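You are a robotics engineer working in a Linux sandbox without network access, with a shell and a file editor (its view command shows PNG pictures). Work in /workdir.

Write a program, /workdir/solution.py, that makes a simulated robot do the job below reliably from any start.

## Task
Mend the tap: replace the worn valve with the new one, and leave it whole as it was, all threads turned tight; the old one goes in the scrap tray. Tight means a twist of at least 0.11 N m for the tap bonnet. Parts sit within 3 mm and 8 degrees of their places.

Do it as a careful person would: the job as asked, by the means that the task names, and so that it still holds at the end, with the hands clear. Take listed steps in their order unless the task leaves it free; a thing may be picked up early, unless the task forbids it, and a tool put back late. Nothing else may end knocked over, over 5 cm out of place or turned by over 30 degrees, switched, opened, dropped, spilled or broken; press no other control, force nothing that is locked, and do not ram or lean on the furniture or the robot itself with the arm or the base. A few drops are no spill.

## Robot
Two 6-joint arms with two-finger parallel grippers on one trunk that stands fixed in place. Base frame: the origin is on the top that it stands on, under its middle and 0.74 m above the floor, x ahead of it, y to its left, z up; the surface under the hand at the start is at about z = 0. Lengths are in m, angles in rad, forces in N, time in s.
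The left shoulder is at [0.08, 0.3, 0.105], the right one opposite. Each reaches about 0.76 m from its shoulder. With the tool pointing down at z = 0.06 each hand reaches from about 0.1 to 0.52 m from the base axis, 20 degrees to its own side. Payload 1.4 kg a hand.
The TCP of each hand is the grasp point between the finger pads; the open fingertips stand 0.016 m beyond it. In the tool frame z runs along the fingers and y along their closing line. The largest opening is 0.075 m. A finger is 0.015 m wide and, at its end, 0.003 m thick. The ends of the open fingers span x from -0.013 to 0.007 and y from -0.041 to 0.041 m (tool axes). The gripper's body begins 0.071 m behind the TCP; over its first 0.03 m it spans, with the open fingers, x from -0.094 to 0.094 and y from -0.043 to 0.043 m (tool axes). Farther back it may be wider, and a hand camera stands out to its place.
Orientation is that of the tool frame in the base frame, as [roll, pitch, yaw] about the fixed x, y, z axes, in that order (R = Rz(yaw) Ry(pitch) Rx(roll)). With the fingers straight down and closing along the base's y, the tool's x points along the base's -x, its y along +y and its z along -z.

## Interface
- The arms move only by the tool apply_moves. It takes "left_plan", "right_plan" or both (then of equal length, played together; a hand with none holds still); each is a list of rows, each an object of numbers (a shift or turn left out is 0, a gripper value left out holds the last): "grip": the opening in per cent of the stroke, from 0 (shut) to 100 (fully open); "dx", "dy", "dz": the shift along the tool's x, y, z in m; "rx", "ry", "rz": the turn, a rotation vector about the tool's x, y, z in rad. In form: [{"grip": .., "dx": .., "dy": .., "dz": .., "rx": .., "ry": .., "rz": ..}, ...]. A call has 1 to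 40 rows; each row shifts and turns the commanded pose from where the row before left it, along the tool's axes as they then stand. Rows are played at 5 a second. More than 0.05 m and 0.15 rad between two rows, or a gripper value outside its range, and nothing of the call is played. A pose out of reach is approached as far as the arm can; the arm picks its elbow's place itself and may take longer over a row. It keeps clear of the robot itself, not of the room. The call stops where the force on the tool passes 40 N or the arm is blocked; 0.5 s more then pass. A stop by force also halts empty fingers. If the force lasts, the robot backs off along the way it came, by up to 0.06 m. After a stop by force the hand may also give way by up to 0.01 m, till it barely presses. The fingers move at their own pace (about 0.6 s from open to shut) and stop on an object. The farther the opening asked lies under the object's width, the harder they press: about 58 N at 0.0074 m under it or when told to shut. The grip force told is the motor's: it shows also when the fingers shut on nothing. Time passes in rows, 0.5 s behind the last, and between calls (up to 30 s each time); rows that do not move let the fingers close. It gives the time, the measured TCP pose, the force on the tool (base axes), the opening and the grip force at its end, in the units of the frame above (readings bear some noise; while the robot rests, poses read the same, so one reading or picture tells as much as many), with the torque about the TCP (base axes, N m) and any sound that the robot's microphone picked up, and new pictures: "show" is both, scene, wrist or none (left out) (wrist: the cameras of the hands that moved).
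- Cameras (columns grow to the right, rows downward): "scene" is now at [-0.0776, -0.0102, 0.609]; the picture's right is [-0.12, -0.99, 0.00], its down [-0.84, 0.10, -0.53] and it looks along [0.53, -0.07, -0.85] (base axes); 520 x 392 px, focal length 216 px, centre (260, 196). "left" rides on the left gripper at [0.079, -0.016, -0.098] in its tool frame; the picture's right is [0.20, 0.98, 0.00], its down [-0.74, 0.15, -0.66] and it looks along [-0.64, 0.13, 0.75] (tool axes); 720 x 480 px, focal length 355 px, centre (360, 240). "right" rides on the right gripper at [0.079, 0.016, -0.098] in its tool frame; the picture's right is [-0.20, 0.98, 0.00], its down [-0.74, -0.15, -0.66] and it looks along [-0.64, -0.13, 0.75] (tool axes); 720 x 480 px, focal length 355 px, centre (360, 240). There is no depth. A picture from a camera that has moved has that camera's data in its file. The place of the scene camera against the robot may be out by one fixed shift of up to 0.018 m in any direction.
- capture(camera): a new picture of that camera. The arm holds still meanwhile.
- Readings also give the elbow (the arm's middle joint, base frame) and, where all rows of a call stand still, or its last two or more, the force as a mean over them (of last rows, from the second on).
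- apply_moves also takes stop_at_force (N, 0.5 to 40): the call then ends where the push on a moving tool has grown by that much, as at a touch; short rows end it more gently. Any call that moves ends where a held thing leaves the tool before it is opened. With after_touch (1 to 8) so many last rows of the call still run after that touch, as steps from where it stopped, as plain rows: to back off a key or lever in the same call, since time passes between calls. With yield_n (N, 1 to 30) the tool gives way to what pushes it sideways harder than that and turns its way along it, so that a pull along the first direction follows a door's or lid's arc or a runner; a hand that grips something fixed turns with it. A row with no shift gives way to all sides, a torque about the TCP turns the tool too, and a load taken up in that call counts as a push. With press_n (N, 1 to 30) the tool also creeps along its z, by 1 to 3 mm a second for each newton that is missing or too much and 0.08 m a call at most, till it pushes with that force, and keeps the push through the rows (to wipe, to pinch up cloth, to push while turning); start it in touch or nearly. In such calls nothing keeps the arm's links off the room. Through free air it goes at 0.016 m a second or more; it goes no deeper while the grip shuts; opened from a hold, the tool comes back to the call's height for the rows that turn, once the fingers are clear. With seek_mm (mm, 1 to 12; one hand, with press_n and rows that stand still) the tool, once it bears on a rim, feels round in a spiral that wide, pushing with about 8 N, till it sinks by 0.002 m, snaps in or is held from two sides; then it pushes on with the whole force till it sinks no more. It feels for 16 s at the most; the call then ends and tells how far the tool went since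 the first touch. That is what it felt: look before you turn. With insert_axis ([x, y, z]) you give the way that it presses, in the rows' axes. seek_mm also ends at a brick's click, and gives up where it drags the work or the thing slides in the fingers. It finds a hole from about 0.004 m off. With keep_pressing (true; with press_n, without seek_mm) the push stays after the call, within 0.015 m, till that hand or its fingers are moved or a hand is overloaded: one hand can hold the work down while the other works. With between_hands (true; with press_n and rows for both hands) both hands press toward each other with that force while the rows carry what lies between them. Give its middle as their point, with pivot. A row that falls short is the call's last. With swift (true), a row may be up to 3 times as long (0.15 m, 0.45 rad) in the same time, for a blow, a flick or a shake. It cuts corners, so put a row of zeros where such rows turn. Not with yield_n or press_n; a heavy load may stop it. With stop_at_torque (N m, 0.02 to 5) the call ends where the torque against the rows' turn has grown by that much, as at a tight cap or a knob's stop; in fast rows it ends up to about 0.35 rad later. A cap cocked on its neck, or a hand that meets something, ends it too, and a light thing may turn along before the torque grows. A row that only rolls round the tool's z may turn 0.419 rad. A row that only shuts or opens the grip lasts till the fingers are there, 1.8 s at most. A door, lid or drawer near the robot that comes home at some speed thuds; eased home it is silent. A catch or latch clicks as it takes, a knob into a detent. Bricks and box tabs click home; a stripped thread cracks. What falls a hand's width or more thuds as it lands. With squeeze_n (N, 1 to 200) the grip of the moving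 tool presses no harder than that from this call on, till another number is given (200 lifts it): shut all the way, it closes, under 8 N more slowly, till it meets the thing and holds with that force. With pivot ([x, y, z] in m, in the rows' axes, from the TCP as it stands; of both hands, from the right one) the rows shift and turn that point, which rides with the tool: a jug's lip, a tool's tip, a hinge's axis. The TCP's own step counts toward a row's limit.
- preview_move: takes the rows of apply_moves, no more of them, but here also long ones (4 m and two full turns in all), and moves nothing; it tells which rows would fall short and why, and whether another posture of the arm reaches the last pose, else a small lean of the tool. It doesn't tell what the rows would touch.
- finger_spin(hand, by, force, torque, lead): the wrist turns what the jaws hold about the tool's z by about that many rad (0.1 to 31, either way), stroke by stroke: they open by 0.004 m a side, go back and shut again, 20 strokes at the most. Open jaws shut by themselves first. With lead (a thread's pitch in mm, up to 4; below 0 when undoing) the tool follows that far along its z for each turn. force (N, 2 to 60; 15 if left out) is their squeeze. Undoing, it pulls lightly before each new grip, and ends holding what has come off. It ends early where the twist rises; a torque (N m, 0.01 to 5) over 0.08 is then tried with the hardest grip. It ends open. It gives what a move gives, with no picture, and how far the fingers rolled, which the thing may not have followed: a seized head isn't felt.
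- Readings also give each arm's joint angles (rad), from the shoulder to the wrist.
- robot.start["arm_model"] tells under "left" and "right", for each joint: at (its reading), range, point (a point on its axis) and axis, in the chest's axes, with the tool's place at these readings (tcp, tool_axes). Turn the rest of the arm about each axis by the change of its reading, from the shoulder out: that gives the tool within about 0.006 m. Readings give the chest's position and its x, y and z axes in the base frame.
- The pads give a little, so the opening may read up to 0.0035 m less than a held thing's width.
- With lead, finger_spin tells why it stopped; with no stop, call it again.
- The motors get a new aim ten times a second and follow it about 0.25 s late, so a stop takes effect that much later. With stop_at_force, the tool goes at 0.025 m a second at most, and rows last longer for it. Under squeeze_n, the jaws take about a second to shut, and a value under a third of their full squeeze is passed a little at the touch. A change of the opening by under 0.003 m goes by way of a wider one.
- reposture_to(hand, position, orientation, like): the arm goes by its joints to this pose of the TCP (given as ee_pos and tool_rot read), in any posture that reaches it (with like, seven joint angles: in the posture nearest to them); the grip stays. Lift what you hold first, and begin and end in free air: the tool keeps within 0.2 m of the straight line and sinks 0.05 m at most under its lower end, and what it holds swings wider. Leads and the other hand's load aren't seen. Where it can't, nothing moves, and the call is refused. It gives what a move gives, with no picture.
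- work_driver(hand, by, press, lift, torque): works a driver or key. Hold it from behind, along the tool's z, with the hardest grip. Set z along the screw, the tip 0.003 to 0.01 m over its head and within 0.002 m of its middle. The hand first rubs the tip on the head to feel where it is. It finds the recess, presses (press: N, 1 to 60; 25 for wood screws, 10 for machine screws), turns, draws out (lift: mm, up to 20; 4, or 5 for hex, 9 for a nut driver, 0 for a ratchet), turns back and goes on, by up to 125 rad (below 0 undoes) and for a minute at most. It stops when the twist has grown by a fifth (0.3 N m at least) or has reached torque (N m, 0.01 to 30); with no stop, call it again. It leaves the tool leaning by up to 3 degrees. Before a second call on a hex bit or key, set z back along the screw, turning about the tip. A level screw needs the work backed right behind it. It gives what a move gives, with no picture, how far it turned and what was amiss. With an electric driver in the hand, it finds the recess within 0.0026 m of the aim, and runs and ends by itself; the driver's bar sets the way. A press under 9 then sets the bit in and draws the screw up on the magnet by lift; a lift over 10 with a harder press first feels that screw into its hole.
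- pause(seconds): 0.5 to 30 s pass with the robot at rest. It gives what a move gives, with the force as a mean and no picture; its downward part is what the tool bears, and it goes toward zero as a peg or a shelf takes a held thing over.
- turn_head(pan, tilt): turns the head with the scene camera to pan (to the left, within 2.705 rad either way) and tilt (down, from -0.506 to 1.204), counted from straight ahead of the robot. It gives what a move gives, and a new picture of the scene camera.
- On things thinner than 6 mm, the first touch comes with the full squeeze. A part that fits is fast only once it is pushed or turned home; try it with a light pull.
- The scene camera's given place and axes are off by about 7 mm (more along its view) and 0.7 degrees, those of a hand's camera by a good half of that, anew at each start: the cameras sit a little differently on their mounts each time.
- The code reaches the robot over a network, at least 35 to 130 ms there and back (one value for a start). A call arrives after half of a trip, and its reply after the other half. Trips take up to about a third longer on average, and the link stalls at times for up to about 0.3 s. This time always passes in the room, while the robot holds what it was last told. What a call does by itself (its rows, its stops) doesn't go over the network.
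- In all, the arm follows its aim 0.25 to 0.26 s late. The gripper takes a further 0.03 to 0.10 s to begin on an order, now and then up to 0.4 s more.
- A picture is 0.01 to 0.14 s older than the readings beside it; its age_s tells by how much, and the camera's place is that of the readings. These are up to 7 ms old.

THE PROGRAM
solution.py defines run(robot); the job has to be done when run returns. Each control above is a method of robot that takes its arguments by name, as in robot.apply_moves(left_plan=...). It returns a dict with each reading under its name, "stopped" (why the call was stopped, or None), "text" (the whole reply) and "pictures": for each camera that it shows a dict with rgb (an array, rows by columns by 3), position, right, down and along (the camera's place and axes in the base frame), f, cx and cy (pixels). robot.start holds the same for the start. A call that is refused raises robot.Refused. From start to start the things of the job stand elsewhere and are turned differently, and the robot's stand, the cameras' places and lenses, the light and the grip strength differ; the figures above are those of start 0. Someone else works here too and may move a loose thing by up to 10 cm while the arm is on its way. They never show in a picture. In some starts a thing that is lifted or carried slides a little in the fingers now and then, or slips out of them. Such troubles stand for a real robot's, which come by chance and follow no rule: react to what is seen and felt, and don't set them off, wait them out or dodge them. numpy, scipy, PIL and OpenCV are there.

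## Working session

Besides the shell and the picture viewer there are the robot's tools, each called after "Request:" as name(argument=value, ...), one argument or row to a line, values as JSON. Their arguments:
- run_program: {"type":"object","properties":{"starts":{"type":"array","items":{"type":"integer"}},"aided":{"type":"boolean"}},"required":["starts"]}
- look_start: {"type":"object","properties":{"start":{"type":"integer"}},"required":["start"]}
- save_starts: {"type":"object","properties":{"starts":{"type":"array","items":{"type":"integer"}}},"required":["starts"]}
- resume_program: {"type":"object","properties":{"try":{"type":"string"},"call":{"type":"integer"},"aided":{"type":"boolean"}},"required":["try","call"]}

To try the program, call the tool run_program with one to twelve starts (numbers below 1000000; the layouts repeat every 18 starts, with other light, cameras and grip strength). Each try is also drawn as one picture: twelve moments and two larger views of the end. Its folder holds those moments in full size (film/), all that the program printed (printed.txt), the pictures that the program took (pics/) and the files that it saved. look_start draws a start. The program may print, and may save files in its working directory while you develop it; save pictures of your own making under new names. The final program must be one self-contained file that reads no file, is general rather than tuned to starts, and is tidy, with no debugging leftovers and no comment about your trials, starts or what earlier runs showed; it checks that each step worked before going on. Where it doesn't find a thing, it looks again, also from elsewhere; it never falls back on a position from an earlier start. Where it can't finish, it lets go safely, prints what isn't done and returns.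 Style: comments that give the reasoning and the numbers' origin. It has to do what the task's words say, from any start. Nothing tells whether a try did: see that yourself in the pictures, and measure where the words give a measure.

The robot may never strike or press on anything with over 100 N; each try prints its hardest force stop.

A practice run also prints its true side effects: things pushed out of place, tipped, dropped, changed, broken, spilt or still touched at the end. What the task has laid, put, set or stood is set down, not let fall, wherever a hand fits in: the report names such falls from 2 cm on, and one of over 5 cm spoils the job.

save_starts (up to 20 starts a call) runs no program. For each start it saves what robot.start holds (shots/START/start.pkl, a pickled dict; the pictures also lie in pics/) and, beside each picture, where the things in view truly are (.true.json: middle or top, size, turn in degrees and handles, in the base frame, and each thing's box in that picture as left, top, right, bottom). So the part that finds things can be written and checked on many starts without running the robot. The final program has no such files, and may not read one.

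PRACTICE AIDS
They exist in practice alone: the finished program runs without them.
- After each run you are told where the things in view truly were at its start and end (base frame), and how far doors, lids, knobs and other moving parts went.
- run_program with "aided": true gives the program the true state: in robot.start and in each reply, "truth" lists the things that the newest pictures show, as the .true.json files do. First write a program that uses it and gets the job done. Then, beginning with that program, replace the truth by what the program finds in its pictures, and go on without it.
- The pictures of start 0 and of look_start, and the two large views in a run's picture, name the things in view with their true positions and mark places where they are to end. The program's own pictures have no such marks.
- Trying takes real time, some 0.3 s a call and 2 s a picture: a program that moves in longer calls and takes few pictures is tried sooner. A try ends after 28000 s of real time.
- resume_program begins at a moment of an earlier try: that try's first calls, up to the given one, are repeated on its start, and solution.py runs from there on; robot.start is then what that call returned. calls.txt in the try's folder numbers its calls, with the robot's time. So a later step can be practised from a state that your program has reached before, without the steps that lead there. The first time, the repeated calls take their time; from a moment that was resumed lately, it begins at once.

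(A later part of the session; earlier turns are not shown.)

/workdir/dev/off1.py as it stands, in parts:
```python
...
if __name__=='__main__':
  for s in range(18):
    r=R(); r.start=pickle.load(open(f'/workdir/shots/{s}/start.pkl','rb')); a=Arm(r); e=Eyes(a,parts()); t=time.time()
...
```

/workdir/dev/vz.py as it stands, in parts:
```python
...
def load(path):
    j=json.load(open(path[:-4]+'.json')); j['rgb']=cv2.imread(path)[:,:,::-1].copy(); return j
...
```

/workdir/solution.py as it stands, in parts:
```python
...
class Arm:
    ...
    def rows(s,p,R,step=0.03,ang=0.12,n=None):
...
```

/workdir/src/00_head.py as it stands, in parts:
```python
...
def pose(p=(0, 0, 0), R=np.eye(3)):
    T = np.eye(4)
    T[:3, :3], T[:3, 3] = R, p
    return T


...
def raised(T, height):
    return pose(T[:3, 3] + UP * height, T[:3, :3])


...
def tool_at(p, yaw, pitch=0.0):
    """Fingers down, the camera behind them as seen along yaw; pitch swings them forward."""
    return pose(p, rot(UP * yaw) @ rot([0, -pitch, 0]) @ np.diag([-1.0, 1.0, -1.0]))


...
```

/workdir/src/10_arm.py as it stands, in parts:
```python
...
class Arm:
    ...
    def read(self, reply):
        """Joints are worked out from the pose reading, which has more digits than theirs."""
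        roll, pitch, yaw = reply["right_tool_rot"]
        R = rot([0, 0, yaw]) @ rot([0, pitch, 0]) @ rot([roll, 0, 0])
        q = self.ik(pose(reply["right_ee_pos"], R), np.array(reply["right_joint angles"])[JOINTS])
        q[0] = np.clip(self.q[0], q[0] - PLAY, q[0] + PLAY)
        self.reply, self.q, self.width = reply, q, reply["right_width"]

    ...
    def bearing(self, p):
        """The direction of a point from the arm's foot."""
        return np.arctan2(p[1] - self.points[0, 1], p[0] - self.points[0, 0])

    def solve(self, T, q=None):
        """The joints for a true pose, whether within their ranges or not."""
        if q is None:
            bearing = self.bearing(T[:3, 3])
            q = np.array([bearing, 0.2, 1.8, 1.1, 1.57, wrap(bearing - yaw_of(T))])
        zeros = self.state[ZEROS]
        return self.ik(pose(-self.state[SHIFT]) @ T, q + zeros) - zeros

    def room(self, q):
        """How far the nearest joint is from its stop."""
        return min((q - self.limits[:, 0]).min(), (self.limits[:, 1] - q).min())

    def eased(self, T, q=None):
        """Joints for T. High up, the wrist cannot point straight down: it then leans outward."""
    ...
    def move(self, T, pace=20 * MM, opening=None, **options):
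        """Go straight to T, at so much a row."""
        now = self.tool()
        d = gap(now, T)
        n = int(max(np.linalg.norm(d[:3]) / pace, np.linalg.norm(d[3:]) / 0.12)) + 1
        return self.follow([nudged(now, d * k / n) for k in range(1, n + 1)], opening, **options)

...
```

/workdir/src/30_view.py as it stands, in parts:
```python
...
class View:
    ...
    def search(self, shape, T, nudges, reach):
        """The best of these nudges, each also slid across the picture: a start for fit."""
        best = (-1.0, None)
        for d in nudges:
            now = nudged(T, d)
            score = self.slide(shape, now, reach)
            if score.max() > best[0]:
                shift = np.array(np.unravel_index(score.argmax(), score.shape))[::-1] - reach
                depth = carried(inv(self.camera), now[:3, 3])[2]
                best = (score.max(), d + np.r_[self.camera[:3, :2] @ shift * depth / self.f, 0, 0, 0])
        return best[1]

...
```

```bash
cd /workdir/src; python3 - <<'E'
s=open('30_view.py').read()
old=s[s.index("                shift = np.array(np.unravel_index"):s.index("        return best[1]")]
s=s.replace(old,'''                y, x = np.array(np.unravel_index(score.argmax(), score.shape)) - reach
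                swung = self.camera @ pose(R=rot([-y / self.f, x / self.f, 0])) @ inv(self.camera)
                best = (score.max(), gap(T, swung @ now))
''')
open('30_view.py','w').write(s)
E
cd ..; sed -i 's/for s in range(18):/for s in range(0):/' dev/off1.py; time python3 dev/off1.py
```

```text
0 1/0.69/1.8 1/0.69/0.4 1/0.80/0.4 1/0.69/0.3 1/0.71/0.6 1/0.69/0.5 1/0.70/0.6 1/0.66/0.5 1/0.71/0.1 1/0.77/0.8 1/0.70/0.4 1/0.72/0.3 1/0.69/0.9 1/0.69/0.3 1/0.69/0.2 1/0.70/0.4 1/0.69/0.8 0/0.92/0.1 1/0.69/1.4 1/0.57/1.7 [  1.82  -1.51 -14.84  23.49  -0.75  14.45   1.51  -0.96  -4.19  -0.92   1.28  -2.91   7.95   1.92  -0.15]
1 1/0.71/5.5 1/0.68/1.5 1/0.75/0.4 1/0.70/0.2 1/0.71/0.8 1/0.65/0.7 1/0.62/0.7 1/0.66/0.6 1/0.70/0.3 1/0.76/0.5 1/0.67/0.4 1/0.72/0.4 1/0.63/0.3 1/0.71/0.4 1/0.69/0.2 1/0.72/0.3 1/0.63/3.0 0/0.93/0.1 1/0.60/2.1 1/0.58/1.1 [ -5.8  -13.18  -6.43  59.25  -9.67 -72.23   9.34   6.82  -6.15  -0.56   6.07  -1.32  -4.33   2.62  -0.95]
2 1/0.64/0.9 1/0.68/0.7 1/0.67/0.2 1/0.65/0.2 1/0.59/0.3 1/0.57/0.3 1/0.62/0.4 1/0.62/0.5 1/0.63/0.5 1/0.63/0.4 1/0.58/0.6 1/0.63/0.3 1/0.61/0.5 1/0.66/0.1 1/0.64/1.1 0/0.86/0.1 0/0.50/2.3 1/0.58/1.9 [10.11 -7.99 -0.17 -0.56 23.12 35.83 -0.51 -0.58 -1.73  0.49 -1.91  1.54 -1.47  8.71 -6.2 ]
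3 1/0.78/5.7 1/0.74/1.4 1/0.72/0.4 1/0.76/0.4 1/0.80/0.4 1/0.80/0.3 1/0.79/0.1 1/0.78/0.5 1/0.81/0.2 1/0.82/0.5 1/0.78/1.0 1/0.79/0.2 1/0.79/0.2 1/0.80/0.6 1/0.80/0.6 1/0.80/0.2 1/0.78/0.9 0/0.95/0.0 1/0.72/1.1 1/0.69/1.7 [ 12.4    1.67 -17.25 -22.79  29.25 -16.92 -10.56  -2.39  -1.99  -3.06  -1.65  -1.37  -3.12  -1.94   3.53]
4 1/0.68/8.1 1/0.75/0.9 1/0.79/0.5 1/0.69/0.7 1/0.71/0.6 1/0.70/0.4 1/0.67/0.6 1/0.67/0.2 1/0.69/0.1 1/0.75/0.5 1/0.70/0.9 1/0.70/0.3 1/0.71/0.7 1/0.67/0.3 1/0.73/0.3 1/0.69/0.2 1/0.70/1.0 0/0.91/0.0 1/0.60/1.6 1/0.75/1.2 [  0.37  -7.85  -1.62 -27.74  -2.58  26.1   -5.97  -5.16  -2.34  -1.01   3.49   0.23  -9.2    3.13  -0.85]
11 1/0.82/7.6 1/0.79/1.2 1/0.79/0.6 1/0.81/0.9 1/0.76/0.6 1/0.78/0.5 1/0.79/0.4 1/0.86/0.6 1/0.79/0.7 1/0.80/0.3 1/0.77/0.6 1/0.81/0.2 1/0.81/0.3 1/0.84/0.3 1/0.75/0.6 0/0.96/0.1 1/0.71/2.0 0/0.43/0.3 [  9.38  -4.75  -3.91 -43.64  23.92  -6.09 -11.49  -3.09  -0.49   0.95   3.26  -1.59   3.39   6.05  -0.46]
real	0m16.477s
user	0m16.289s
sys	0m0.361s
```

```bash
cd /workdir; cat > dev/e8.py <<'E'
import pickle,time
def run(robot):
    a=Arm(robot); out=[]
    a.move(tool_at([.25,-.22,.165],0.4)); t=time.time()
    for name,pts in (('base',[(0.06+r*np.cos(.6),-.3+r*np.sin(.6),z) for r in (.07,.093,.124,.15,.18) for z in (.02,.045,.104)]),('mast',[(x,y,.045) for x,y in((.063,-.107),(.108,-.102),(.05,-.07),(.1,0),(.15,0),(0.0,-.14))])):
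      for p in pts:
        line=''
        for dy in np.arange(-1.8,1.81,.45):
            T=tool_at(p,a.bearing(p)+dy); q=a.solve(T)
            if a.room(q)<0: line+=' j'; continue
            hi=a.eased(raised(T,.06))
            o=robot.preview_move(right_plan=a.rows([hi,q])); out.append((p,dy,q,o))
            line+=' X' if 'short' in o['text'] or 'body' in o['text'] else ' .'
        print(name,np.round(p,3),line)
    print(time.time()-t)
    pickle.dump(out,open('out.pkl','wb'))
E
cat src/00*.py src/10*.py dev/e8.py > solution.py
```

```text
(no output)
```

Request:
run_program(
  starts=[0],
  aided=true,
)

```text
start 0: the program ran to its end; ended at 28 s after 188 calls; force stops 0; side effects: none; picture: runs/011_start0/film.png
truly, at the start (base frame, m): new valve middle [0.359, -0.201, 0.024], turned 90.0 degrees; tap bonnet middle [0.246, -0.16, 0.104], turned -90.0 degrees; tap lever middle [0.233, -0.16, 0.12], turned -90.0 degrees; tap scrap top [0.143, -0.151, 0.004], turned -145.0 degrees; pulley frame middle [0.376, 0.36, 0.038], turned -90.0 degrees; cover plate middle [0.486, 0.36, 0.015], turned -90.0 degrees; cable guard middle [0.436, 0.16, 0.02], turned -90.0 degrees; rubber bumper middle [0.261, 0.325, 0.009], turned -90.0 degrees; star knob middle [0.261, 0.255, 0.009], turned -90.0 degrees; pulley wheel middle [0.346, 0.16, 0.01], turned -90.0 degrees; long spacer middle [0.261, 0.395, 0.02], turned -90.0 degrees; short spacer middle [0.256, 0.185, 0.005], turned -90.0 degrees; brass bush middle [0.256, 0.12, 0.014], turned -90.0 degrees; tap leaflet middle [0.543, -0.091, 0.133], turned -86.0 degrees; pulley leaflet middle [0.665, 0.36, 0.133], turned -90.0 degrees; yellow mailer left lid wing middle [0.364, -0.533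, 0.002], turned to 0.0 degrees (shut 90.0, open 0.0)
truly, at the end (base frame, m): new valve middle [0.359, -0.201, 0.024], turned 90.0 degrees; tap bonnet middle [0.246, -0.16, 0.104], turned -90.0 degrees; tap lever middle [0.233, -0.16, 0.12], turned -90.0 degrees; tap scrap top [0.143, -0.151, 0.004], turned -145.0 degrees; pulley frame middle [0.376, 0.36, 0.038], turned -90.0 degrees; cover plate middle [0.486, 0.36, 0.015], turned -90.0 degrees; cable guard middle [0.436, 0.16, 0.02], turned -90.0 degrees; rubber bumper middle [0.261, 0.325, 0.009], turned -90.0 degrees; star knob middle [0.261, 0.255, 0.009], turned -90.0 degrees; pulley wheel middle [0.346, 0.16, 0.01], turned -90.0 degrees; long spacer middle [0.261, 0.395, 0.02], turned -90.0 degrees; scrap tray middle [0.143, -0.151, 0.013], turned -145.0 degrees; short spacer middle [0.256, 0.185, 0.005], turned -90.0 degrees; brass bush middle [0.256, 0.12, 0.014], turned -90.0 degrees; pulley leaflet middle [0.665, 0.36, 0.133], turned -90.0 degrees; pulley wheel middle [0.346, 0.56, 0.01], turned -90.0 degrees
truly, parts that move: yellow mailer left lid wing turns from 90 (shut) to 0 (open) degrees: 0 at the start, 0 to 0 on the way, 0 at the end
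base [ 0.118 -0.26   0.02 ]  X X X X X X X X X
base [ 0.118 -0.26   0.045]  X X X X X X X X X
base [ 0.118 -0.26   0.104]  j X X X X X X X j
base [ 0.137 -0.247  0.02 ]  X X X X X X X X X
base [ 0.137 -0.247  0.045]  X X X . X X X X X
base [ 0.137 -0.247  0.104]  X X X . X X X X X
base [ 0.162 -0.23   0.02 ]  X X . . X X . X X
base [ 0.162 -0.23   0.045]  X X . . X X . X X
base [ 0.162 -0.23   0.104]  . . . . . . . . .
base [ 0.184 -0.215  0.02 ]  . . . . X X . . .
base [ 0.184 -0.215  0.045]  . . . . X X . . .
base [ 0.184 -0.215  0.104]  . . . . . . . . .
base [ 0.209 -0.198  0.02 ]  . . . . . . . . .
base [ 0.209 -0.198  0.045]  . . . . . . . . .
base [ 0.209 -0.198  0.104]  . . . . . . . . .
mast [ 0.063 -0.107  0.045]  . . . . X . X X .
mast [ 0.108 -0.102  0.045]  . . . . . . . . .
mast [ 0.05  -0.07   0.045]  . X X X X X X X X
mast [0.1   0.    0.045]  . X . . . X X X X
mast [0.15  0.    0.045]  . . . . . . . . .
mast [ 0.    -0.14   0.045]  . . . X X X . . X
29.52983522415161
```

```bash
cd /workdir; python3 - <<'E'
import pickle,collections,re,numpy as np
out=pickle.load(open('runs/011_start0/out.pkl','rb'))
print(out[0][3]); print([o[3] for o in out if 'short' not in o[3]['text']][0])
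c=collections.Counter(re.sub(r'[-\d.]+','#',o[3]['text']) for o in out)
for k,v in c.most_common(): print(v,k)
for p,dy,q,o in out:
    if abs(p[0]-.137)<.002 and p[2]==.045 or abs(p[0]-.184)<.002 and p[2]==.045: print(np.round(p,3),round(dy,2),q.round(2),o['text'][:150])
E
```

```text
{'stopped': None, 'text': "right hand would fall short: row 1, 2 (row 1: the arm would meet the robot's body; short by 0.049 m and 0.489 rad; no clear posture reaches the last pose from here)", 'right hand would fall short': "row 1, 2 (row 1: the arm would meet the robot's body; short by 0.049 m and 0.489 rad; no clear posture reaches the last pose from here)", 'truth': [{'name': 'new valve', 'centre': [0.359, -0.201, 0.024], 'size': [0.021, 0.021, 0.047], 'yaw': 90.0, 'tilt': 0, 'foot_top_z': [0.0, 0.047]}, {'name': 'tap bonnet', 'centre': [0.246, -0.16, 0.104], 'size': [0.037, 0.037, 0.042], 'yaw': -90.0, 'tilt': 0, 'foot_top_z': [0.084, 0.125]}, {'name': 'tap lever', 'centre': [0.233, -0.16, 0.12], 'size': [0.029, 0.054, 0.017], 'yaw': -90.0, 'tilt': 0, 'foot_top_z': [0.111, 0.128]}, {'name': 'tap scrap', 'top': [0.143, -0.151, 0.004], 'size': [0.079, 0.104], 'yaw': -145.0}, {'name': 'pulley frame', 'centre': [0.376, 0.36, 0.038], 'size': [0.212, 0.052, 0.066], 'yaw': -90.0, 'tilt': 0, 'foot_top_z': [0.005, 0.071]}, {'name': 'cover plate', 'centre': [0.486, 0.36, 0.015], 'size': [0.212, 0.052, 0.005], 'yaw': -90.0, 'tilt': 0, 'foot_top_z': [0.012, 0.017]}, {'name': 'cable guard', 'centre': [0.436, 0.16, 0.02], 'size': [0.016, 0.015, 0.039], 'yaw': -90.0, 'tilt': 0, 'foot_top_z': [0.0, 0.039]}, {'name': 'rubber bumper', 'centre': [0.261, 0.325, 0.009], 'size': [0.022, 0.022, 0.018], 'yaw': -90.0, 'tilt': 0, 'foot_top_z': [0.0, 0.018]}, {'name': 'star knob', 'centre': [0.261, 0.255, 0.009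], 'size': [0.033, 0.031, 0.018], 'yaw': -90.0, 'tilt': 0, 'foot_top_z': [0.0, 0.018]}, {'name': 'pulley wheel', 'centre': [0.346, 0.16, 0.01], 'size': [0.058, 0.057, 0.02], 'yaw': -90.0, 'tilt': 0, 'foot_top_z': [0.0, 0.02]}, {'name': 'long spacer', 'centre': [0.261, 0.395, 0.02], 'size': [0.016, 0.015, 0.039], 'yaw': -90.0, 'tilt': 0, 'foot_top_z': [0.0, 0.039]}, {'name': 'scrap tray', 'centre': [0.143, -0.151, 0.013], 'size': [0.085, 0.11, 0.025], 'yaw': -145.0, 'tilt': 0, 'foot_top_z': [0.0, 0.025]}, {'name': 'short spacer', 'centre': [0.256, 0.185, 0.005], 'size': [0.022, 0.021, 0.01], 'yaw': -90.0, 'tilt': 0, 'foot_top_z': [0.0, 0.01]}, {'name': 'brass bush', 'centre': [0.256, 0.12, 0.014], 'size': [0.025, 0.024, 0.028], 'yaw': -90.0, 'tilt': 0, 'foot_top_z': [0.0, 0.028]}, {'name': 'pulley leaflet', 'centre': [0.665, 0.36, 0.133], 'size': [0.42, 0.193, 0.265], 'yaw': -90.0, 'tilt': 0, 'foot_top_z': [0.0, 0.265]}, {'name': 'pulley wheel', 'centre': [0.346, 0.56, 0.01], 'size': [0.058, 0.057, 0.02], 'yaw': -90.0, 'tilt': 0, 'foot_top_z': [0.0, 0.02]}], 'pictures': {}}
{'stopped': None, 'text': 'every row is in reach', 'every row is in reach': '', 'truth': [{'name': 'new valve', 'centre': [0.359, -0.201, 0.024], 'size': [0.021, 0.021, 0.047], 'yaw': 90.0, 'tilt': 0, 'foot_top_z': [0.0, 0.047]}, {'name': 'tap bonnet', 'centre': [0.246, -0.16, 0.104], 'size': [0.037, 0.037, 0.042], 'yaw': -90.0, 'tilt': 0, 'foot_top_z': [0.084, 0.125]}, {'name': 'tap lever', 'centre': [0.233, -0.16, 0.12], 'size': [0.029, 0.054, 0.017], 'yaw': -90.0, 'tilt': 0, 'foot_top_z': [0.111, 0.128]}, {'name': 'tap scrap', 'top': [0.143, -0.151, 0.004], 'size': [0.079, 0.104], 'yaw': -145.0}, {'name': 'pulley frame', 'centre': [0.376, 0.36, 0.038], 'size': [0.212, 0.052, 0.066], 'yaw': -90.0, 'tilt':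 0, 'foot_top_z': [0.005, 0.071]}, {'name': 'cover plate', 'centre': [0.486, 0.36, 0.015], 'size': [0.212, 0.052, 0.005], 'yaw': -90.0, 'tilt': 0, 'foot_top_z': [0.012, 0.017]}, {'name': 'cable guard', 'centre': [0.436, 0.16, 0.02], 'size': [0.016, 0.015, 0.039], 'yaw': -90.0, 'tilt': 0, 'foot_top_z': [0.0, 0.039]}, {'name': 'rubber bumper', 'centre': [0.261, 0.325, 0.009], 'size': [0.022, 0.022, 0.018], 'yaw': -90.0, 'tilt': 0, 'foot_top_z': [0.0, 0.018]}, {'name': 'star knob', 'centre': [0.261, 0.255, 0.009], 'size': [0.033, 0.031, 0.018], 'yaw': -90.0, 'tilt': 0, 'foot_top_z': [0.0, 0.018]}, {'name': 'pulley wheel', 'centre': [0.346, 0.16, 0.01], 'size': [0.058, 0.057, 0.02], 'yaw': -90.0, 'tilt': 0, 'foot_top_z': [0.0, 0.02]}, {'name': 'long spacer', 'centre': [0.261, 0.395, 0.02], 'size': [0.016, 0.015, 0.039], 'yaw': -90.0, 'tilt': 0, 'foot_top_z': [0.0, 0.039]}, {'name': 'scrap tray', 'centre': [0.143, -0.151, 0.013], 'size': [0.085, 0.11, 0.025], 'yaw': -145.0, 'tilt': 0, 'foot_top_z': [0.0, 0.025]}, {'name': 'short spacer', 'centre': [0.256, 0.185, 0.005], 'size': [0.022, 0.021, 0.01], 'yaw': -90.0, 'tilt': 0, 'foot_top_z': [0.0, 0.01]}, {'name': 'brass bush', 'centre': [0.256, 0.12, 0.014], 'size': [0.025, 0.024, 0.028], 'yaw': -90.0, 'tilt': 0, 'foot_top_z': [0.0, 0.028]}, {'name': 'pulley leaflet', 'centre': [0.665, 0.36, 0.133], 'size': [0.42, 0.193, 0.265], 'yaw': -90.0, 'tilt': 0, 'foot_top_z': [0.0, 0.265]}, {'name': 'pulley wheel', 'centre': [0.346, 0.56, 0.01], 'size': [0.058, 0.057, 0.02], 'yaw': -90.0, 'tilt': 0, 'foot_top_z': [0.0, 0.02]}], 'pictures': {}}
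101 every row is in reach
29 right hand would fall short: row #, # (row #: the arm would meet the robot's body; short by # m and # rad; no clear posture reaches the last pose from here)
28 right hand would fall short: row # (row #: the arm would meet the robot's body; short by # m and # rad; no clear posture reaches the last pose from here; it does with the tool turned by [#, #, #] rad about the base axes)
12 right hand would fall short: row #, # (row #: the arm would meet the robot's body; short by # m and # rad; no clear posture reaches the last pose from here; it does with the tool turned by [#, #, #] rad about the base axes)
9 right hand would fall short: row # (row #: the arm would meet the robot's body; short by # m and # rad; no clear posture reaches the last pose from here)
6 right hand would fall short: row #, # (row #: joint # at its end (# is at the shoulder); short by # m and # rad; no clear posture reaches the last pose from here)
1 right hand would fall short: row #, # (row #: joint # at its end (# is at the shoulder); short by # m and # rad; no clear posture reaches the last pose from here; it does with the tool turned by [#, #, #] rad about the base axes)
1 right hand would fall short: row #, # (row #: joint # at its end (# is at the shoulder); short by # m and # rad; another posture of the arm reaches the last pose)
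[ 0.137 -0.247  0.045] -1.8 [ 0.13 -0.74  2.61  1.27  1.57  1.32] right hand would fall short: row 1, 2 (row 1: the arm would meet the robot's body; short by 0.021 m and 0.262 rad; no clear posture reaches the last p
[ 0.137 -0.247  0.045] -1.35 [ 0.21 -0.65  2.58  1.21  1.57  0.95] right hand would fall short: row 1, 2 (row 1: the arm would meet the robot's body; short by 0.019 m and 0.175 rad; no clear posture reaches the last p
[ 0.137 -0.247  0.045] -0.9 [ 0.32 -0.57  2.55  1.17  1.57  0.62] right hand would fall short: row 1, 2 (row 1: the arm would meet the robot's body; short by 0.009 m and 0.052 rad; no clear posture reaches the last p
[ 0.137 -0.247  0.045] -0.45 [ 0.46 -0.53  2.53  1.14  1.57  0.31] every row is in reach
[ 0.137 -0.247  0.045] -0.0 [ 0.6  -0.52  2.52  1.13  1.57 -0.  ] right hand would fall short: row 1, 2 (row 1: the arm would meet the robot's body; short by 0.008 m and 0.017 rad; no clear posture reaches the last p
[ 0.137 -0.247  0.045] 0.45 [ 0.74 -0.53  2.53  1.14  1.57 -0.31] right hand would fall short: row 2 (row 2: the arm would meet the robot's body; short by 0.06 m and 0.0 rad; no clear posture reaches the last pose fr
[ 0.137 -0.247  0.045] 0.9 [ 0.88 -0.57  2.55  1.17  1.57 -0.62] right hand would fall short: row 1, 2 (row 1: the arm would meet the robot's body; short by 0.011 m and 0.087 rad; no clear posture reaches the last p
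[ 0.137 -0.247  0.045] 1.35 [ 1.   -0.65  2.58  1.21  1.57 -0.95] right hand would fall short: row 1, 2 (row 1: the arm would meet the robot's body; short by 0.018 m and 0.227 rad; no clear posture reaches the last p
[ 0.137 -0.247  0.045] 1.8 [ 1.08 -0.74  2.61  1.27  1.57 -1.32] right hand would fall short: row 1, 2 (row 1: the arm would meet the robot's body; short by 0.019 m and 0.297 rad; no clear posture reaches the last p
[ 0.184 -0.215  0.045] -1.8 [ 0.3  -0.47  2.5   1.11  1.57  1.5 ] every row is in reach
[ 0.184 -0.215  0.045] -1.35 [ 0.34 -0.38  2.45  1.07  1.57  1.09] every row is in reach
[ 0.184 -0.215  0.045] -0.9 [ 0.41 -0.31  2.41  1.04  1.57  0.71] every row is in reach
[ 0.184 -0.215  0.045] -0.45 [ 0.5  -0.27  2.38  1.03  1.57  0.35] every row is in reach
[ 0.184 -0.215  0.045] -0.0 [ 0.6  -0.25  2.37  1.03  1.57 -0.  ] right hand would fall short: row 2 (row 2: the arm would meet the robot's body; short by 0.011 m and 0.0 rad; no clear posture reaches the last pose f
[ 0.184 -0.215  0.045] 0.45 [ 0.7  -0.27  2.38  1.03  1.57 -0.35] right hand would fall short: row 2 (row 2: the arm would meet the robot's body; short by 0.009 m and 0.0 rad; no clear posture reaches the last pose f
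[ 0.184 -0.215  0.045] 0.9 [ 0.79 -0.31  2.41  1.04  1.57 -0.71] every row is in reach
[ 0.184 -0.215  0.045] 1.35 [ 0.86 -0.38  2.45  1.07  1.57 -1.09] every row is in reach
[ 0.184 -0.215  0.045] 1.8 [ 0.9  -0.47  2.5   1.11  1.57 -1.5 ] every row is in reach
```

```bash
cd /workdir; ls; ls src dev runs; wc -l src/*; cat src/00_head.py src/10_arm.py
```

```text
dev
pics
runs
shots
solution.py
src
start0
dev:
V.pkl
am0.py
ba.py
e1.py
e2.py
e3.py
e4.py
e5.py
e6.py
e7.py
e8.py
fing.py
fing2.py
finger.pkl
geo.py
kfit.py
kfit2.py
kfit3.py
kfit4.py
kin.py
lib0.py
lib1.py
mont.py
off1.py
vz.py

runs:
002_start0
003_start0
004_start0
005_start0
006_start0
007_start0
008_start0
008_start1
008_start11
008_start2
008_start3
008_start4
009_start1
009_start3
010_start0
011_start0

src:
00_head.py
10_arm.py
20_shape.py
25_models.py
30_view.py
40_eyes.py
   79 src/00_head.py
  175 src/10_arm.py
   82 src/20_shape.py
   92 src/25_models.py
  146 src/30_view.py
  105 src/40_eyes.py
  679 total
"""Mend the dispenser tap: swap its worn valve for the new one."""
import cv2
import numpy as np
from scipy.ndimage import gaussian_filter1d
from scipy.spatial import ConvexHull

MM = 1e-3
UP = np.array([0.0, 0.0, 1.0])


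class Trouble(Exception):
    """A step did not work; the text says which."""


# ---------------------------------------------------------------- poses

def rot(v):
    """The rotation matrix of a rotation vector."""
    return cv2.Rodrigues(np.asarray(v, float))[0]


def rotvec(R):
    """The rotation vector of a matrix that turns by less than half a turn."""
    w = np.array([R[2, 1] - R[1, 2], R[0, 2] - R[2, 0], R[1, 0] - R[0, 1]]) / 2
    size = np.linalg.norm(w)
    return w * np.arctan2(size, (np.trace(R) - 1) / 2) / max(size, 1e-12)


def pose(p=(0, 0, 0), R=np.eye(3)):
    T = np.eye(4)
    T[:3, :3], T[:3, 3] = R, p
    return T


def upright(p, yaw=0.0):
    return pose(p, rot(UP * yaw))


def inv(T):
    return pose(-T[:3, 3] @ T[:3, :3], T[:3, :3].T)


def carried(T, points):
    return np.asarray(points) @ T[:3, :3].T + T[:3, 3]


def nudged(T, d):
    """T shifted by d[:3] and turned about its own origin by d[3:]."""
    return pose(T[:3, 3] + d[:3], rot(d[3:]) @ T[:3, :3])


def gap(A, B):
    """The nudge that takes A to B."""
    return np.r_[B[:3, 3] - A[:3, 3], rotvec(B[:3, :3] @ A[:3, :3].T)]


def raised(T, height):
    return pose(T[:3, 3] + UP * height, T[:3, :3])


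def wrap(angle):
    return (angle + np.pi) % (2 * np.pi) - np.pi


def tool_at(p, yaw, pitch=0.0):
    """Fingers down, the camera behind them as seen along yaw; pitch swings them forward."""
    return pose(p, rot(UP * yaw) @ rot([0, -pitch, 0]) @ np.diag([-1.0, 1.0, -1.0]))


def yaw_of(tool):
    return np.arctan2(-tool[0, 1], tool[1, 1])


def frame_of(picture):
    """A camera's pose as told; the told axes are rounded, so they are squared up."""
    u, _, v = np.linalg.svd(np.array([picture[k] for k in ("right", "down", "along")]).T)
    return pose(picture["position"], u @ v)


# ---------------------------------------------------------------- the arm

JOINTS = [0, 1, 3, 4, 5, 6]  # the third of the seven readings is a dummy
# Friction keeps each joint about this far behind its aim (rad). The first
# figure includes that joint's gear play, which its motor does not read.
LAG = np.array([8.0, 7.0, 8.0, 6.0, 7.0, 6.0]) * 1e-3
PLAY = 2.5e-3
STROKE = 75 * MM
# What the pictures have to teach, as slices of one vector: the joints' zero
# errors, the arm's shift on the bench, the camera's seat, the tap's place.
ZEROS, SHIFT, SEAT, TAP = slice(0, 6), slice(6, 9), slice(9, 15), slice(15, 17)


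class Arm:
    """The right arm. Poses going in and out are true ones, over a bench at z = 0."""

    def __init__(self, robot):
        self.robot = robot
        start = robot.start
        model, chest = start["arm_model"]["right"], np.array(start["chest position"])
        self.home = np.array(model["at"])[JOINTS]
        self.limits = np.array(model["range"])[JOINTS]
        self.points = np.array(model["point"])[JOINTS] + chest
        self.axes = np.array(model["axis"])[JOINTS]
        self.axes /= np.linalg.norm(self.axes, axis=1)[:, None]
        u, _, v = np.linalg.svd(np.array(model["tool_axes"]).T)
        self.tcp = pose(np.array(model["tcp"]) + chest, u @ v)
        self.q = np.array(start["right_joint angles"])[JOINTS]
        self.read(start)
        self.aim = self.q.copy()
        self.mount = inv(self.fk(self.q)[0]) @ frame_of(start["pictures"]["right"])
        # The brief gives 2 to 6 degrees but only some millimetres at the
        # fingertips, so the shift is expected to cancel most of the zero errors.
        spread = np.r_[[0.04] * 6, [0.007] * 3, [0.004] * 3, [0.007] * 3, [0.02] * 2]
        mix = np.eye(17)
        mix[SHIFT, ZEROS] = -self.fk(self.ik(tool_at([0.25, -0.2, 0.1], 0.5), self.q))[1][:3]
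        self.state, self.cov = np.zeros(17), mix @ np.diag(spread ** 2) @ mix.T

    def fk(self, q):
        """The tool's pose and Jacobian in the maker's model."""
        R, t = np.eye(3), np.zeros(3)
        points, axes = np.empty((6, 3)), np.empty((6, 3))
        for i in range(6):
            points[i], axes[i] = R @ self.points[i] + t, R @ self.axes[i]
            R = R @ rot(self.axes[i] * (q[i] - self.home[i]))
            t = points[i] - R @ self.points[i]
        T = pose(t, R) @ self.tcp
        return T, np.vstack([np.cross(axes, T[:3, 3] - points).T, axes.T])

    def ik(self, T, q):
        for _ in range(40):
            now, J = self.fk(q)
            step = np.linalg.solve(J.T @ J + 1e-6 * np.eye(6), J.T @ gap(now, T))
            size = np.abs(step).max()
            q = q + step * 0.4 / max(size, 0.4)
            if size < 1e-5:
                break
        return q

    def read(self, reply):
        """Joints are worked out from the pose reading, which has more digits than theirs."""
        roll, pitch, yaw = reply["right_tool_rot"]
        R = rot([0, 0, yaw]) @ rot([0, pitch, 0]) @ rot([roll, 0, 0])
        q = self.ik(pose(reply["right_ee_pos"], R), np.array(reply["right_joint angles"])[JOINTS])
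        q[0] = np.clip(self.q[0], q[0] - PLAY, q[0] + PLAY)
        self.reply, self.q, self.width = reply, q, reply["right_width"]

    def tool(self, state=None):
        state = self.state if state is None else state
        return pose(state[SHIFT]) @ self.fk(self.q + state[ZEROS])[0]

    def seat(self, state=None):
        """The camera's pose in the tool's frame."""
        return nudged(self.mount, (self.state if state is None else state)[SEAT])

    def bearing(self, p):
        """The direction of a point from the arm's foot."""
        return np.arctan2(p[1] - self.points[0, 1], p[0] - self.points[0, 0])

    def solve(self, T, q=None):
        """The joints for a true pose, whether within their ranges or not."""
        if q is None:
            bearing = self.bearing(T[:3, 3])
            q = np.array([bearing, 0.2, 1.8, 1.1, 1.57, wrap(bearing - yaw_of(T))])
        zeros = self.state[ZEROS]
        return self.ik(pose(-self.state[SHIFT]) @ T, q + zeros) - zeros

    def room(self, q):
        """How far the nearest joint is from its stop."""
        return min((q - self.limits[:, 0]).min(), (self.limits[:, 1] - q).min())

    def eased(self, T, q=None):
        """Joints for T. High up, the wrist cannot point straight down: it then leans outward."""
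        q = self.solve(T, q)
        for _ in range(4):
            excess = q[3] - self.limits[3, 1] + 0.02
            if excess < 0.003:
                break
            T = nudged(T, np.r_[0, 0, 0, -excess * self.fk(q)[1][3:, 3]])
            q = self.solve(T, q)
        return q

    def rows(self, aims):
        """Rows from the present aim through these joint aims."""
        rows, before = [], self.fk(self.aim)[0]
        for q in aims:
            after = self.fk(q)[0]
            step = inv(before) @ after
            rows.append(dict(zip(("dx", "dy", "dz", "rx", "ry", "rz"),
                                 np.r_[step[:3, 3], rotvec(step[:3, :3])].tolist())))
            before = after
        return rows

    def play(self, aims, opening=None, **options):
        """Run through joint aims, split into rows and calls of a legal size."""
        path = []
        for before, after in zip([self.aim] + aims, aims):
            d = gap(self.fk(before)[0], self.fk(after)[0])
            n = int(max(np.linalg.norm(d[:3]) / 0.045, np.linalg.norm(d[3:]) / 0.145)) + 1
            path += list(np.linspace(before, after, n + 1)[1:])
        for first in range(0, len(path), 40):
            aims = path[first:first + 40]
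            rows = self.rows(aims)
            if opening is not None:
                rows[0]["grip"] = min(100.0, 100 * opening / STROKE)
            self.read(self.robot.apply_moves(right_plan=rows, **options))
            self.aim = aims[-1]
            if self.reply["stopped"] or "out of reach" in self.reply["text"]:
                self.aim = self.q.copy()
                return False
        return True

    def follow(self, poses, opening=None, **options):
        """One row per pose; each joint's aim leads by its lag on the side it moves to."""
        q, lead, aims = self.q, self.aim - self.q, []
        most = np.clip(np.abs(lead), LAG, 2 * LAG) if len(poses) == 1 else LAG
        for T in poses:
            after = self.eased(T, q)
            step = after - q
            swing = np.sign(step) * np.maximum(np.abs(step) - 0.0007, 0) * 4
            bound = np.where(lead * step > 0, most, LAG)
            lead = np.clip(lead + swing, -bound, bound)
            aims.append(np.clip(after + lead, self.limits[:, 0] + 0.005, self.limits[:, 1] - 0.005))
            q = after
        return self.play(aims, opening, **options)

    def move(self, T, pace=20 * MM, opening=None, **options):
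        """Go straight to T, at so much a row."""
        now = self.tool()
        d = gap(now, T)
        n = int(max(np.linalg.norm(d[:3]) / pace, np.linalg.norm(d[3:]) / 0.12)) + 1
        return self.follow([nudged(now, d * k / n) for k in range(1, n + 1)], opening, **options)

    def settle(self, T, within=0.5 * MM, tries=5):
        """Take out what friction leaves of the error: sideways, and three times that in height."""
        for _ in range(tries):
            d = gap(self.tool(), T)
            if np.hypot(d[0], d[1]) < within and abs(d[2]) < 3 * within:
                return
            self.follow([T])

    def relax(self):
        """Aim at where the arm is, so that it stays there when it lets go."""
        self.play([self.q.copy()])

    def grip(self, opening, **options):
        self.play([self.aim, self.aim], opening, **options)

    def learn(self, G, d, prior, after):
        """Kalman update from a fit that moved G @ state by d and narrowed prior to after."""
        K = self.cov @ G.T @ np.linalg.inv(prior)
        self.state = self.state + K @ d
        self.cov = self.cov - K @ (prior - after) @ K.T
```

```bash
cd /workdir; cat src/20_shape.py src/25_models.py
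```

```text
# ---------------------------------------------------------------- shapes and their edges

def circle(r, z, n):
    a = np.linspace(0, 2 * np.pi, n, endpoint=False)
    return (np.c_[r * np.cos(a), r * np.sin(a), np.full(n, z)],
            np.c_[-np.sin(a), np.cos(a), np.zeros(n)])


class Shape:
    """Sample points on a rigid thing's edges, and the convex pieces that hide them.

    Sizes go in as millimetres. They were measured once, by fitting these
    same edges to pictures from many sides.
    """

    def __init__(self):
        self.points, self.tangents = np.empty((0, 3)), np.empty((0, 3))
        self.double = np.empty(0, bool)
        self.outlines, self.solids, self.corners = [], [], []

    def edge(self, points, tangents, double=False):
        """double: a chamfer or wire, which shows as a thin line rather than as a step."""
        self.points = np.vstack([self.points, points * MM])
        self.tangents = np.vstack([self.tangents, tangents])
        self.double = np.r_[self.double, np.full(len(points), double)]

    def line(self, a, b, n, double=False):
        a, b = np.array(a, float), np.array(b, float)
        along = (np.arange(n)[:, None] + 0.5) / n
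        self.edge(a + (b - a) * along, np.tile((b - a) / np.linalg.norm(b - a), (n, 1)), double)

    def ring(self, r, z, n, frame=np.eye(4), double=False):
        points, tangents = circle(r, z, n)
        self.edge(carried(frame, points), tangents @ frame[:3, :3].T, double)

    def solid(self, corners):
        corners = np.array(corners, float) * MM
        planes = ConvexHull(corners).equations
        self.solids.append(planes[np.unique(planes.round(5), axis=0, return_index=True)[1]])
        self.corners.append(corners)

    def box(self, xs, ys, zs):
        self.solid([[x, y, z] for x in xs for y in ys for z in zs])

    def rod(self, r, z0, z1, n=0, frame=np.eye(4), top=None):
        """A cylinder, or a cone with that top radius; n samples on each flank."""
        self.solid(carried(frame, np.vstack([circle(r, z0, 20)[0], circle(top or r, z1, 20)[0]])))
        if n:
            self.outlines.append((r, z0 + (z1 - z0) * (np.arange(n) + 0.5) / n, frame))

    def add(self, other, height):
        """Take in another shape, standing at a height (m) on this one's axis."""
        self.edge((other.points + UP * height) / MM, other.tangents, other.double)
        self.outlines += [(r, z + height / MM, frame) for r, z, frame in other.outlines]
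        for corners in other.corners:
            self.solid((corners + UP * height) / MM)

    def hides(self, points, eye):
        """Which points lie behind a solid, by over 0.3 mm, as seen from the eye."""
        hidden = np.zeros(len(points), bool)
        for planes in self.solids:
            height = points @ planes[:, :3].T + planes[:, 3] + 0.3 * MM
            slope = (eye - points) @ planes[:, :3].T
            cut = -height / np.where(slope == 0, 1e-12, slope)
            hidden |= np.where(slope < 0, cut, 0).max(1) < np.where(slope >= 0, cut, 1).min(1)
        return hidden

    def seen(self, eye):
        """The edges in sight of an eye, all in the thing's own frame."""
        points, tangents, double = [self.points], [self.tangents], [self.double]
        for r, heights, frame in self.outlines:
            x, y, _ = carried(inv(frame), eye / MM)
            for a in np.arctan2(y, x) + np.array([-1, 1]) * np.arccos(min(r / np.hypot(x, y), 1)):
                flank = np.array([r * np.cos(a), r * np.sin(a), 0]) + np.outer(heights, UP)
                points.append(carried(frame, flank) * MM)
                tangents.append(np.tile(frame[:3, 2], (len(heights), 1)))
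                double.append(np.zeros(len(heights), bool))
        points, tangents, double = np.vstack(points), np.vstack(tangents), np.concatenate(double)
        keep = ~self.hides(points, eye)
        return points[keep], tangents[keep], double[keep]


def finger_shape(width):
    """Both fingers at an opening, in the tool's frame. Corners: x, thickness, z."""
    corners = np.array([[3.6, 0.3, 16.9], [5.1, 2.6, 16.3], [5.3, 7.4, -11.4], [5.0, 25.7, -54.9],
                        [-8.1, -0.5, 13.8], [-49.5, 2.0, -32.8],
                        [5.3, 0.7, -11.4], [5.0, 2.5, -54.9], [-30.5, 1.0, -11.4],
                        [-24.0, 7.4, -11.4], [-6.5, 2.6, 13.8], [-49.5, 18.0, -44.0]])
    shape = Shape()
    for side in (-1, 1):
        c = (corners + [0, width / MM / 2, 0]) * [1, side, 1]
        for a, b, n in ((0, 1, 2), (1, 2, 10), (2, 3, 16), (0, 4, 4), (4, 5, 16)):
            inset = (c[b] - c[a]) * (0.3 if n == 2 else 0.1)
            shape.line(c[a] + inset, c[b] - inset, n)
        shape.solid(c[[0, 1, 2, 4, 6, 8, 9, 10]])
        shape.solid(c[[2, 3, 5, 6, 7, 8, 9, 11]])
    return shape


def stand_shape(bare):
    """The tap's body on its bracket, about the point of the bench under its axis."""
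    shape = Shape()
    x0, x1, y = -12.3, 58.9, 44.7
    plate = [(x0, -y, 3), (x0, y, 3), (x1, y, 3), (x1, -y, 3)]
    for a, b in zip(plate, plate[1:] + plate[:1]):
        shape.line(a, b, 24, double=True)
    for x in (-3.7, 33.4):
        for y in (-36, 36):
            shape.ring(3.6, 4.8, 10, pose([x, y, 0]))
    front, back, y, top = 44.0, 47.0, 34.5, 87.8
    shape.box((front, back), (-y, y), (0, top))
    for x in (front, back):
        shape.line((x, -y, top), (x, y, top), 24, double=True)
    for side in (-y, y):
        shape.line((front, side, 6), (front, side, top), 16, double=True)
    inlet = pose([0, 0, 68.3], np.array([[0, 0, 1.0], [1, 0, 0], [0, 1, 0]]))
    shape.rod(8.9, 16, 39.3, 8, inlet)
    shape.rod(16.8, 39.3, front, frame=inlet)
    shape.rod(15.5, back, back + 8, frame=inlet)
    shape.ring(16.8, 39.3, 30, inlet)
    shape.ring(16.8, front - 0.5, 30, inlet)
    shape.rod(15.9, 65, 84, 6)
    shape.ring(15.9, 65, 40)
    shape.rod(6.7, 37, 65)
    shape.ring(6.7, 37, 16)
    if bare:
        shape.rod(13.2, 84, RIM / MM)
        shape.ring(11.2, RIM / MM, 40)
    return shape


def valve_shape():
    shape = Shape()
    shape.rod(10.5, 0, 16, 6)
    shape.rod(4.0, 16, 45.5, 10)
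    for r, z, n in ((10.5, 0, 32), (10.5, 16, 32), (4.0, 16, 12), (4.0, 45.5, 16), (2.6, 47, 10)):
        shape.ring(r, z, n)
    return shape


def spring_shape():
    shape = Shape()
    shape.rod(6.6, 0.8, 21.2, 8)
    shape.ring(6.6, 0.5, 24)
    shape.ring(6.6, 21.5, 24)
    return shape


def bonnet_shape():
    shape = Shape()
    shape.rod(17.9, 0, 21.4, 8)
    shape.rod(17.7, 21.4, 26, top=11)
    shape.rod(10.7, 26, 40.3, 5)
    for r, z, n in ((17.7, 0, 40), (17.7, 21.4, 40), (10.7, 40.3, 30), (9.7, 41.4, 30)):
        shape.ring(r, z, n)
    return shape


def lever_shape():
    """The hub, with the blade toward -x."""
    shape = Shape()
    shape.rod(14.2, 0, 15, 6)
    shape.ring(14.2, 0, 40)
    shape.ring(14.2, 15, 40)
    blade = [(-13, 7.2), (-35, 10.1), (-39.5, 7)]
    shape.solid([[x, side * y, z] for x, y in blade for side in (-1, 1) for z in (12, 16)])
    for z in (12, 16):
        shape.line((-39.5, -5, z), (-39.5, 5, z), 4)
        for side in (-1, 1):
            shape.line((-15, side * 7.4, z), (-35, side * 10.1, z), 8)
    return shape


RIM = 95.5 * MM
```

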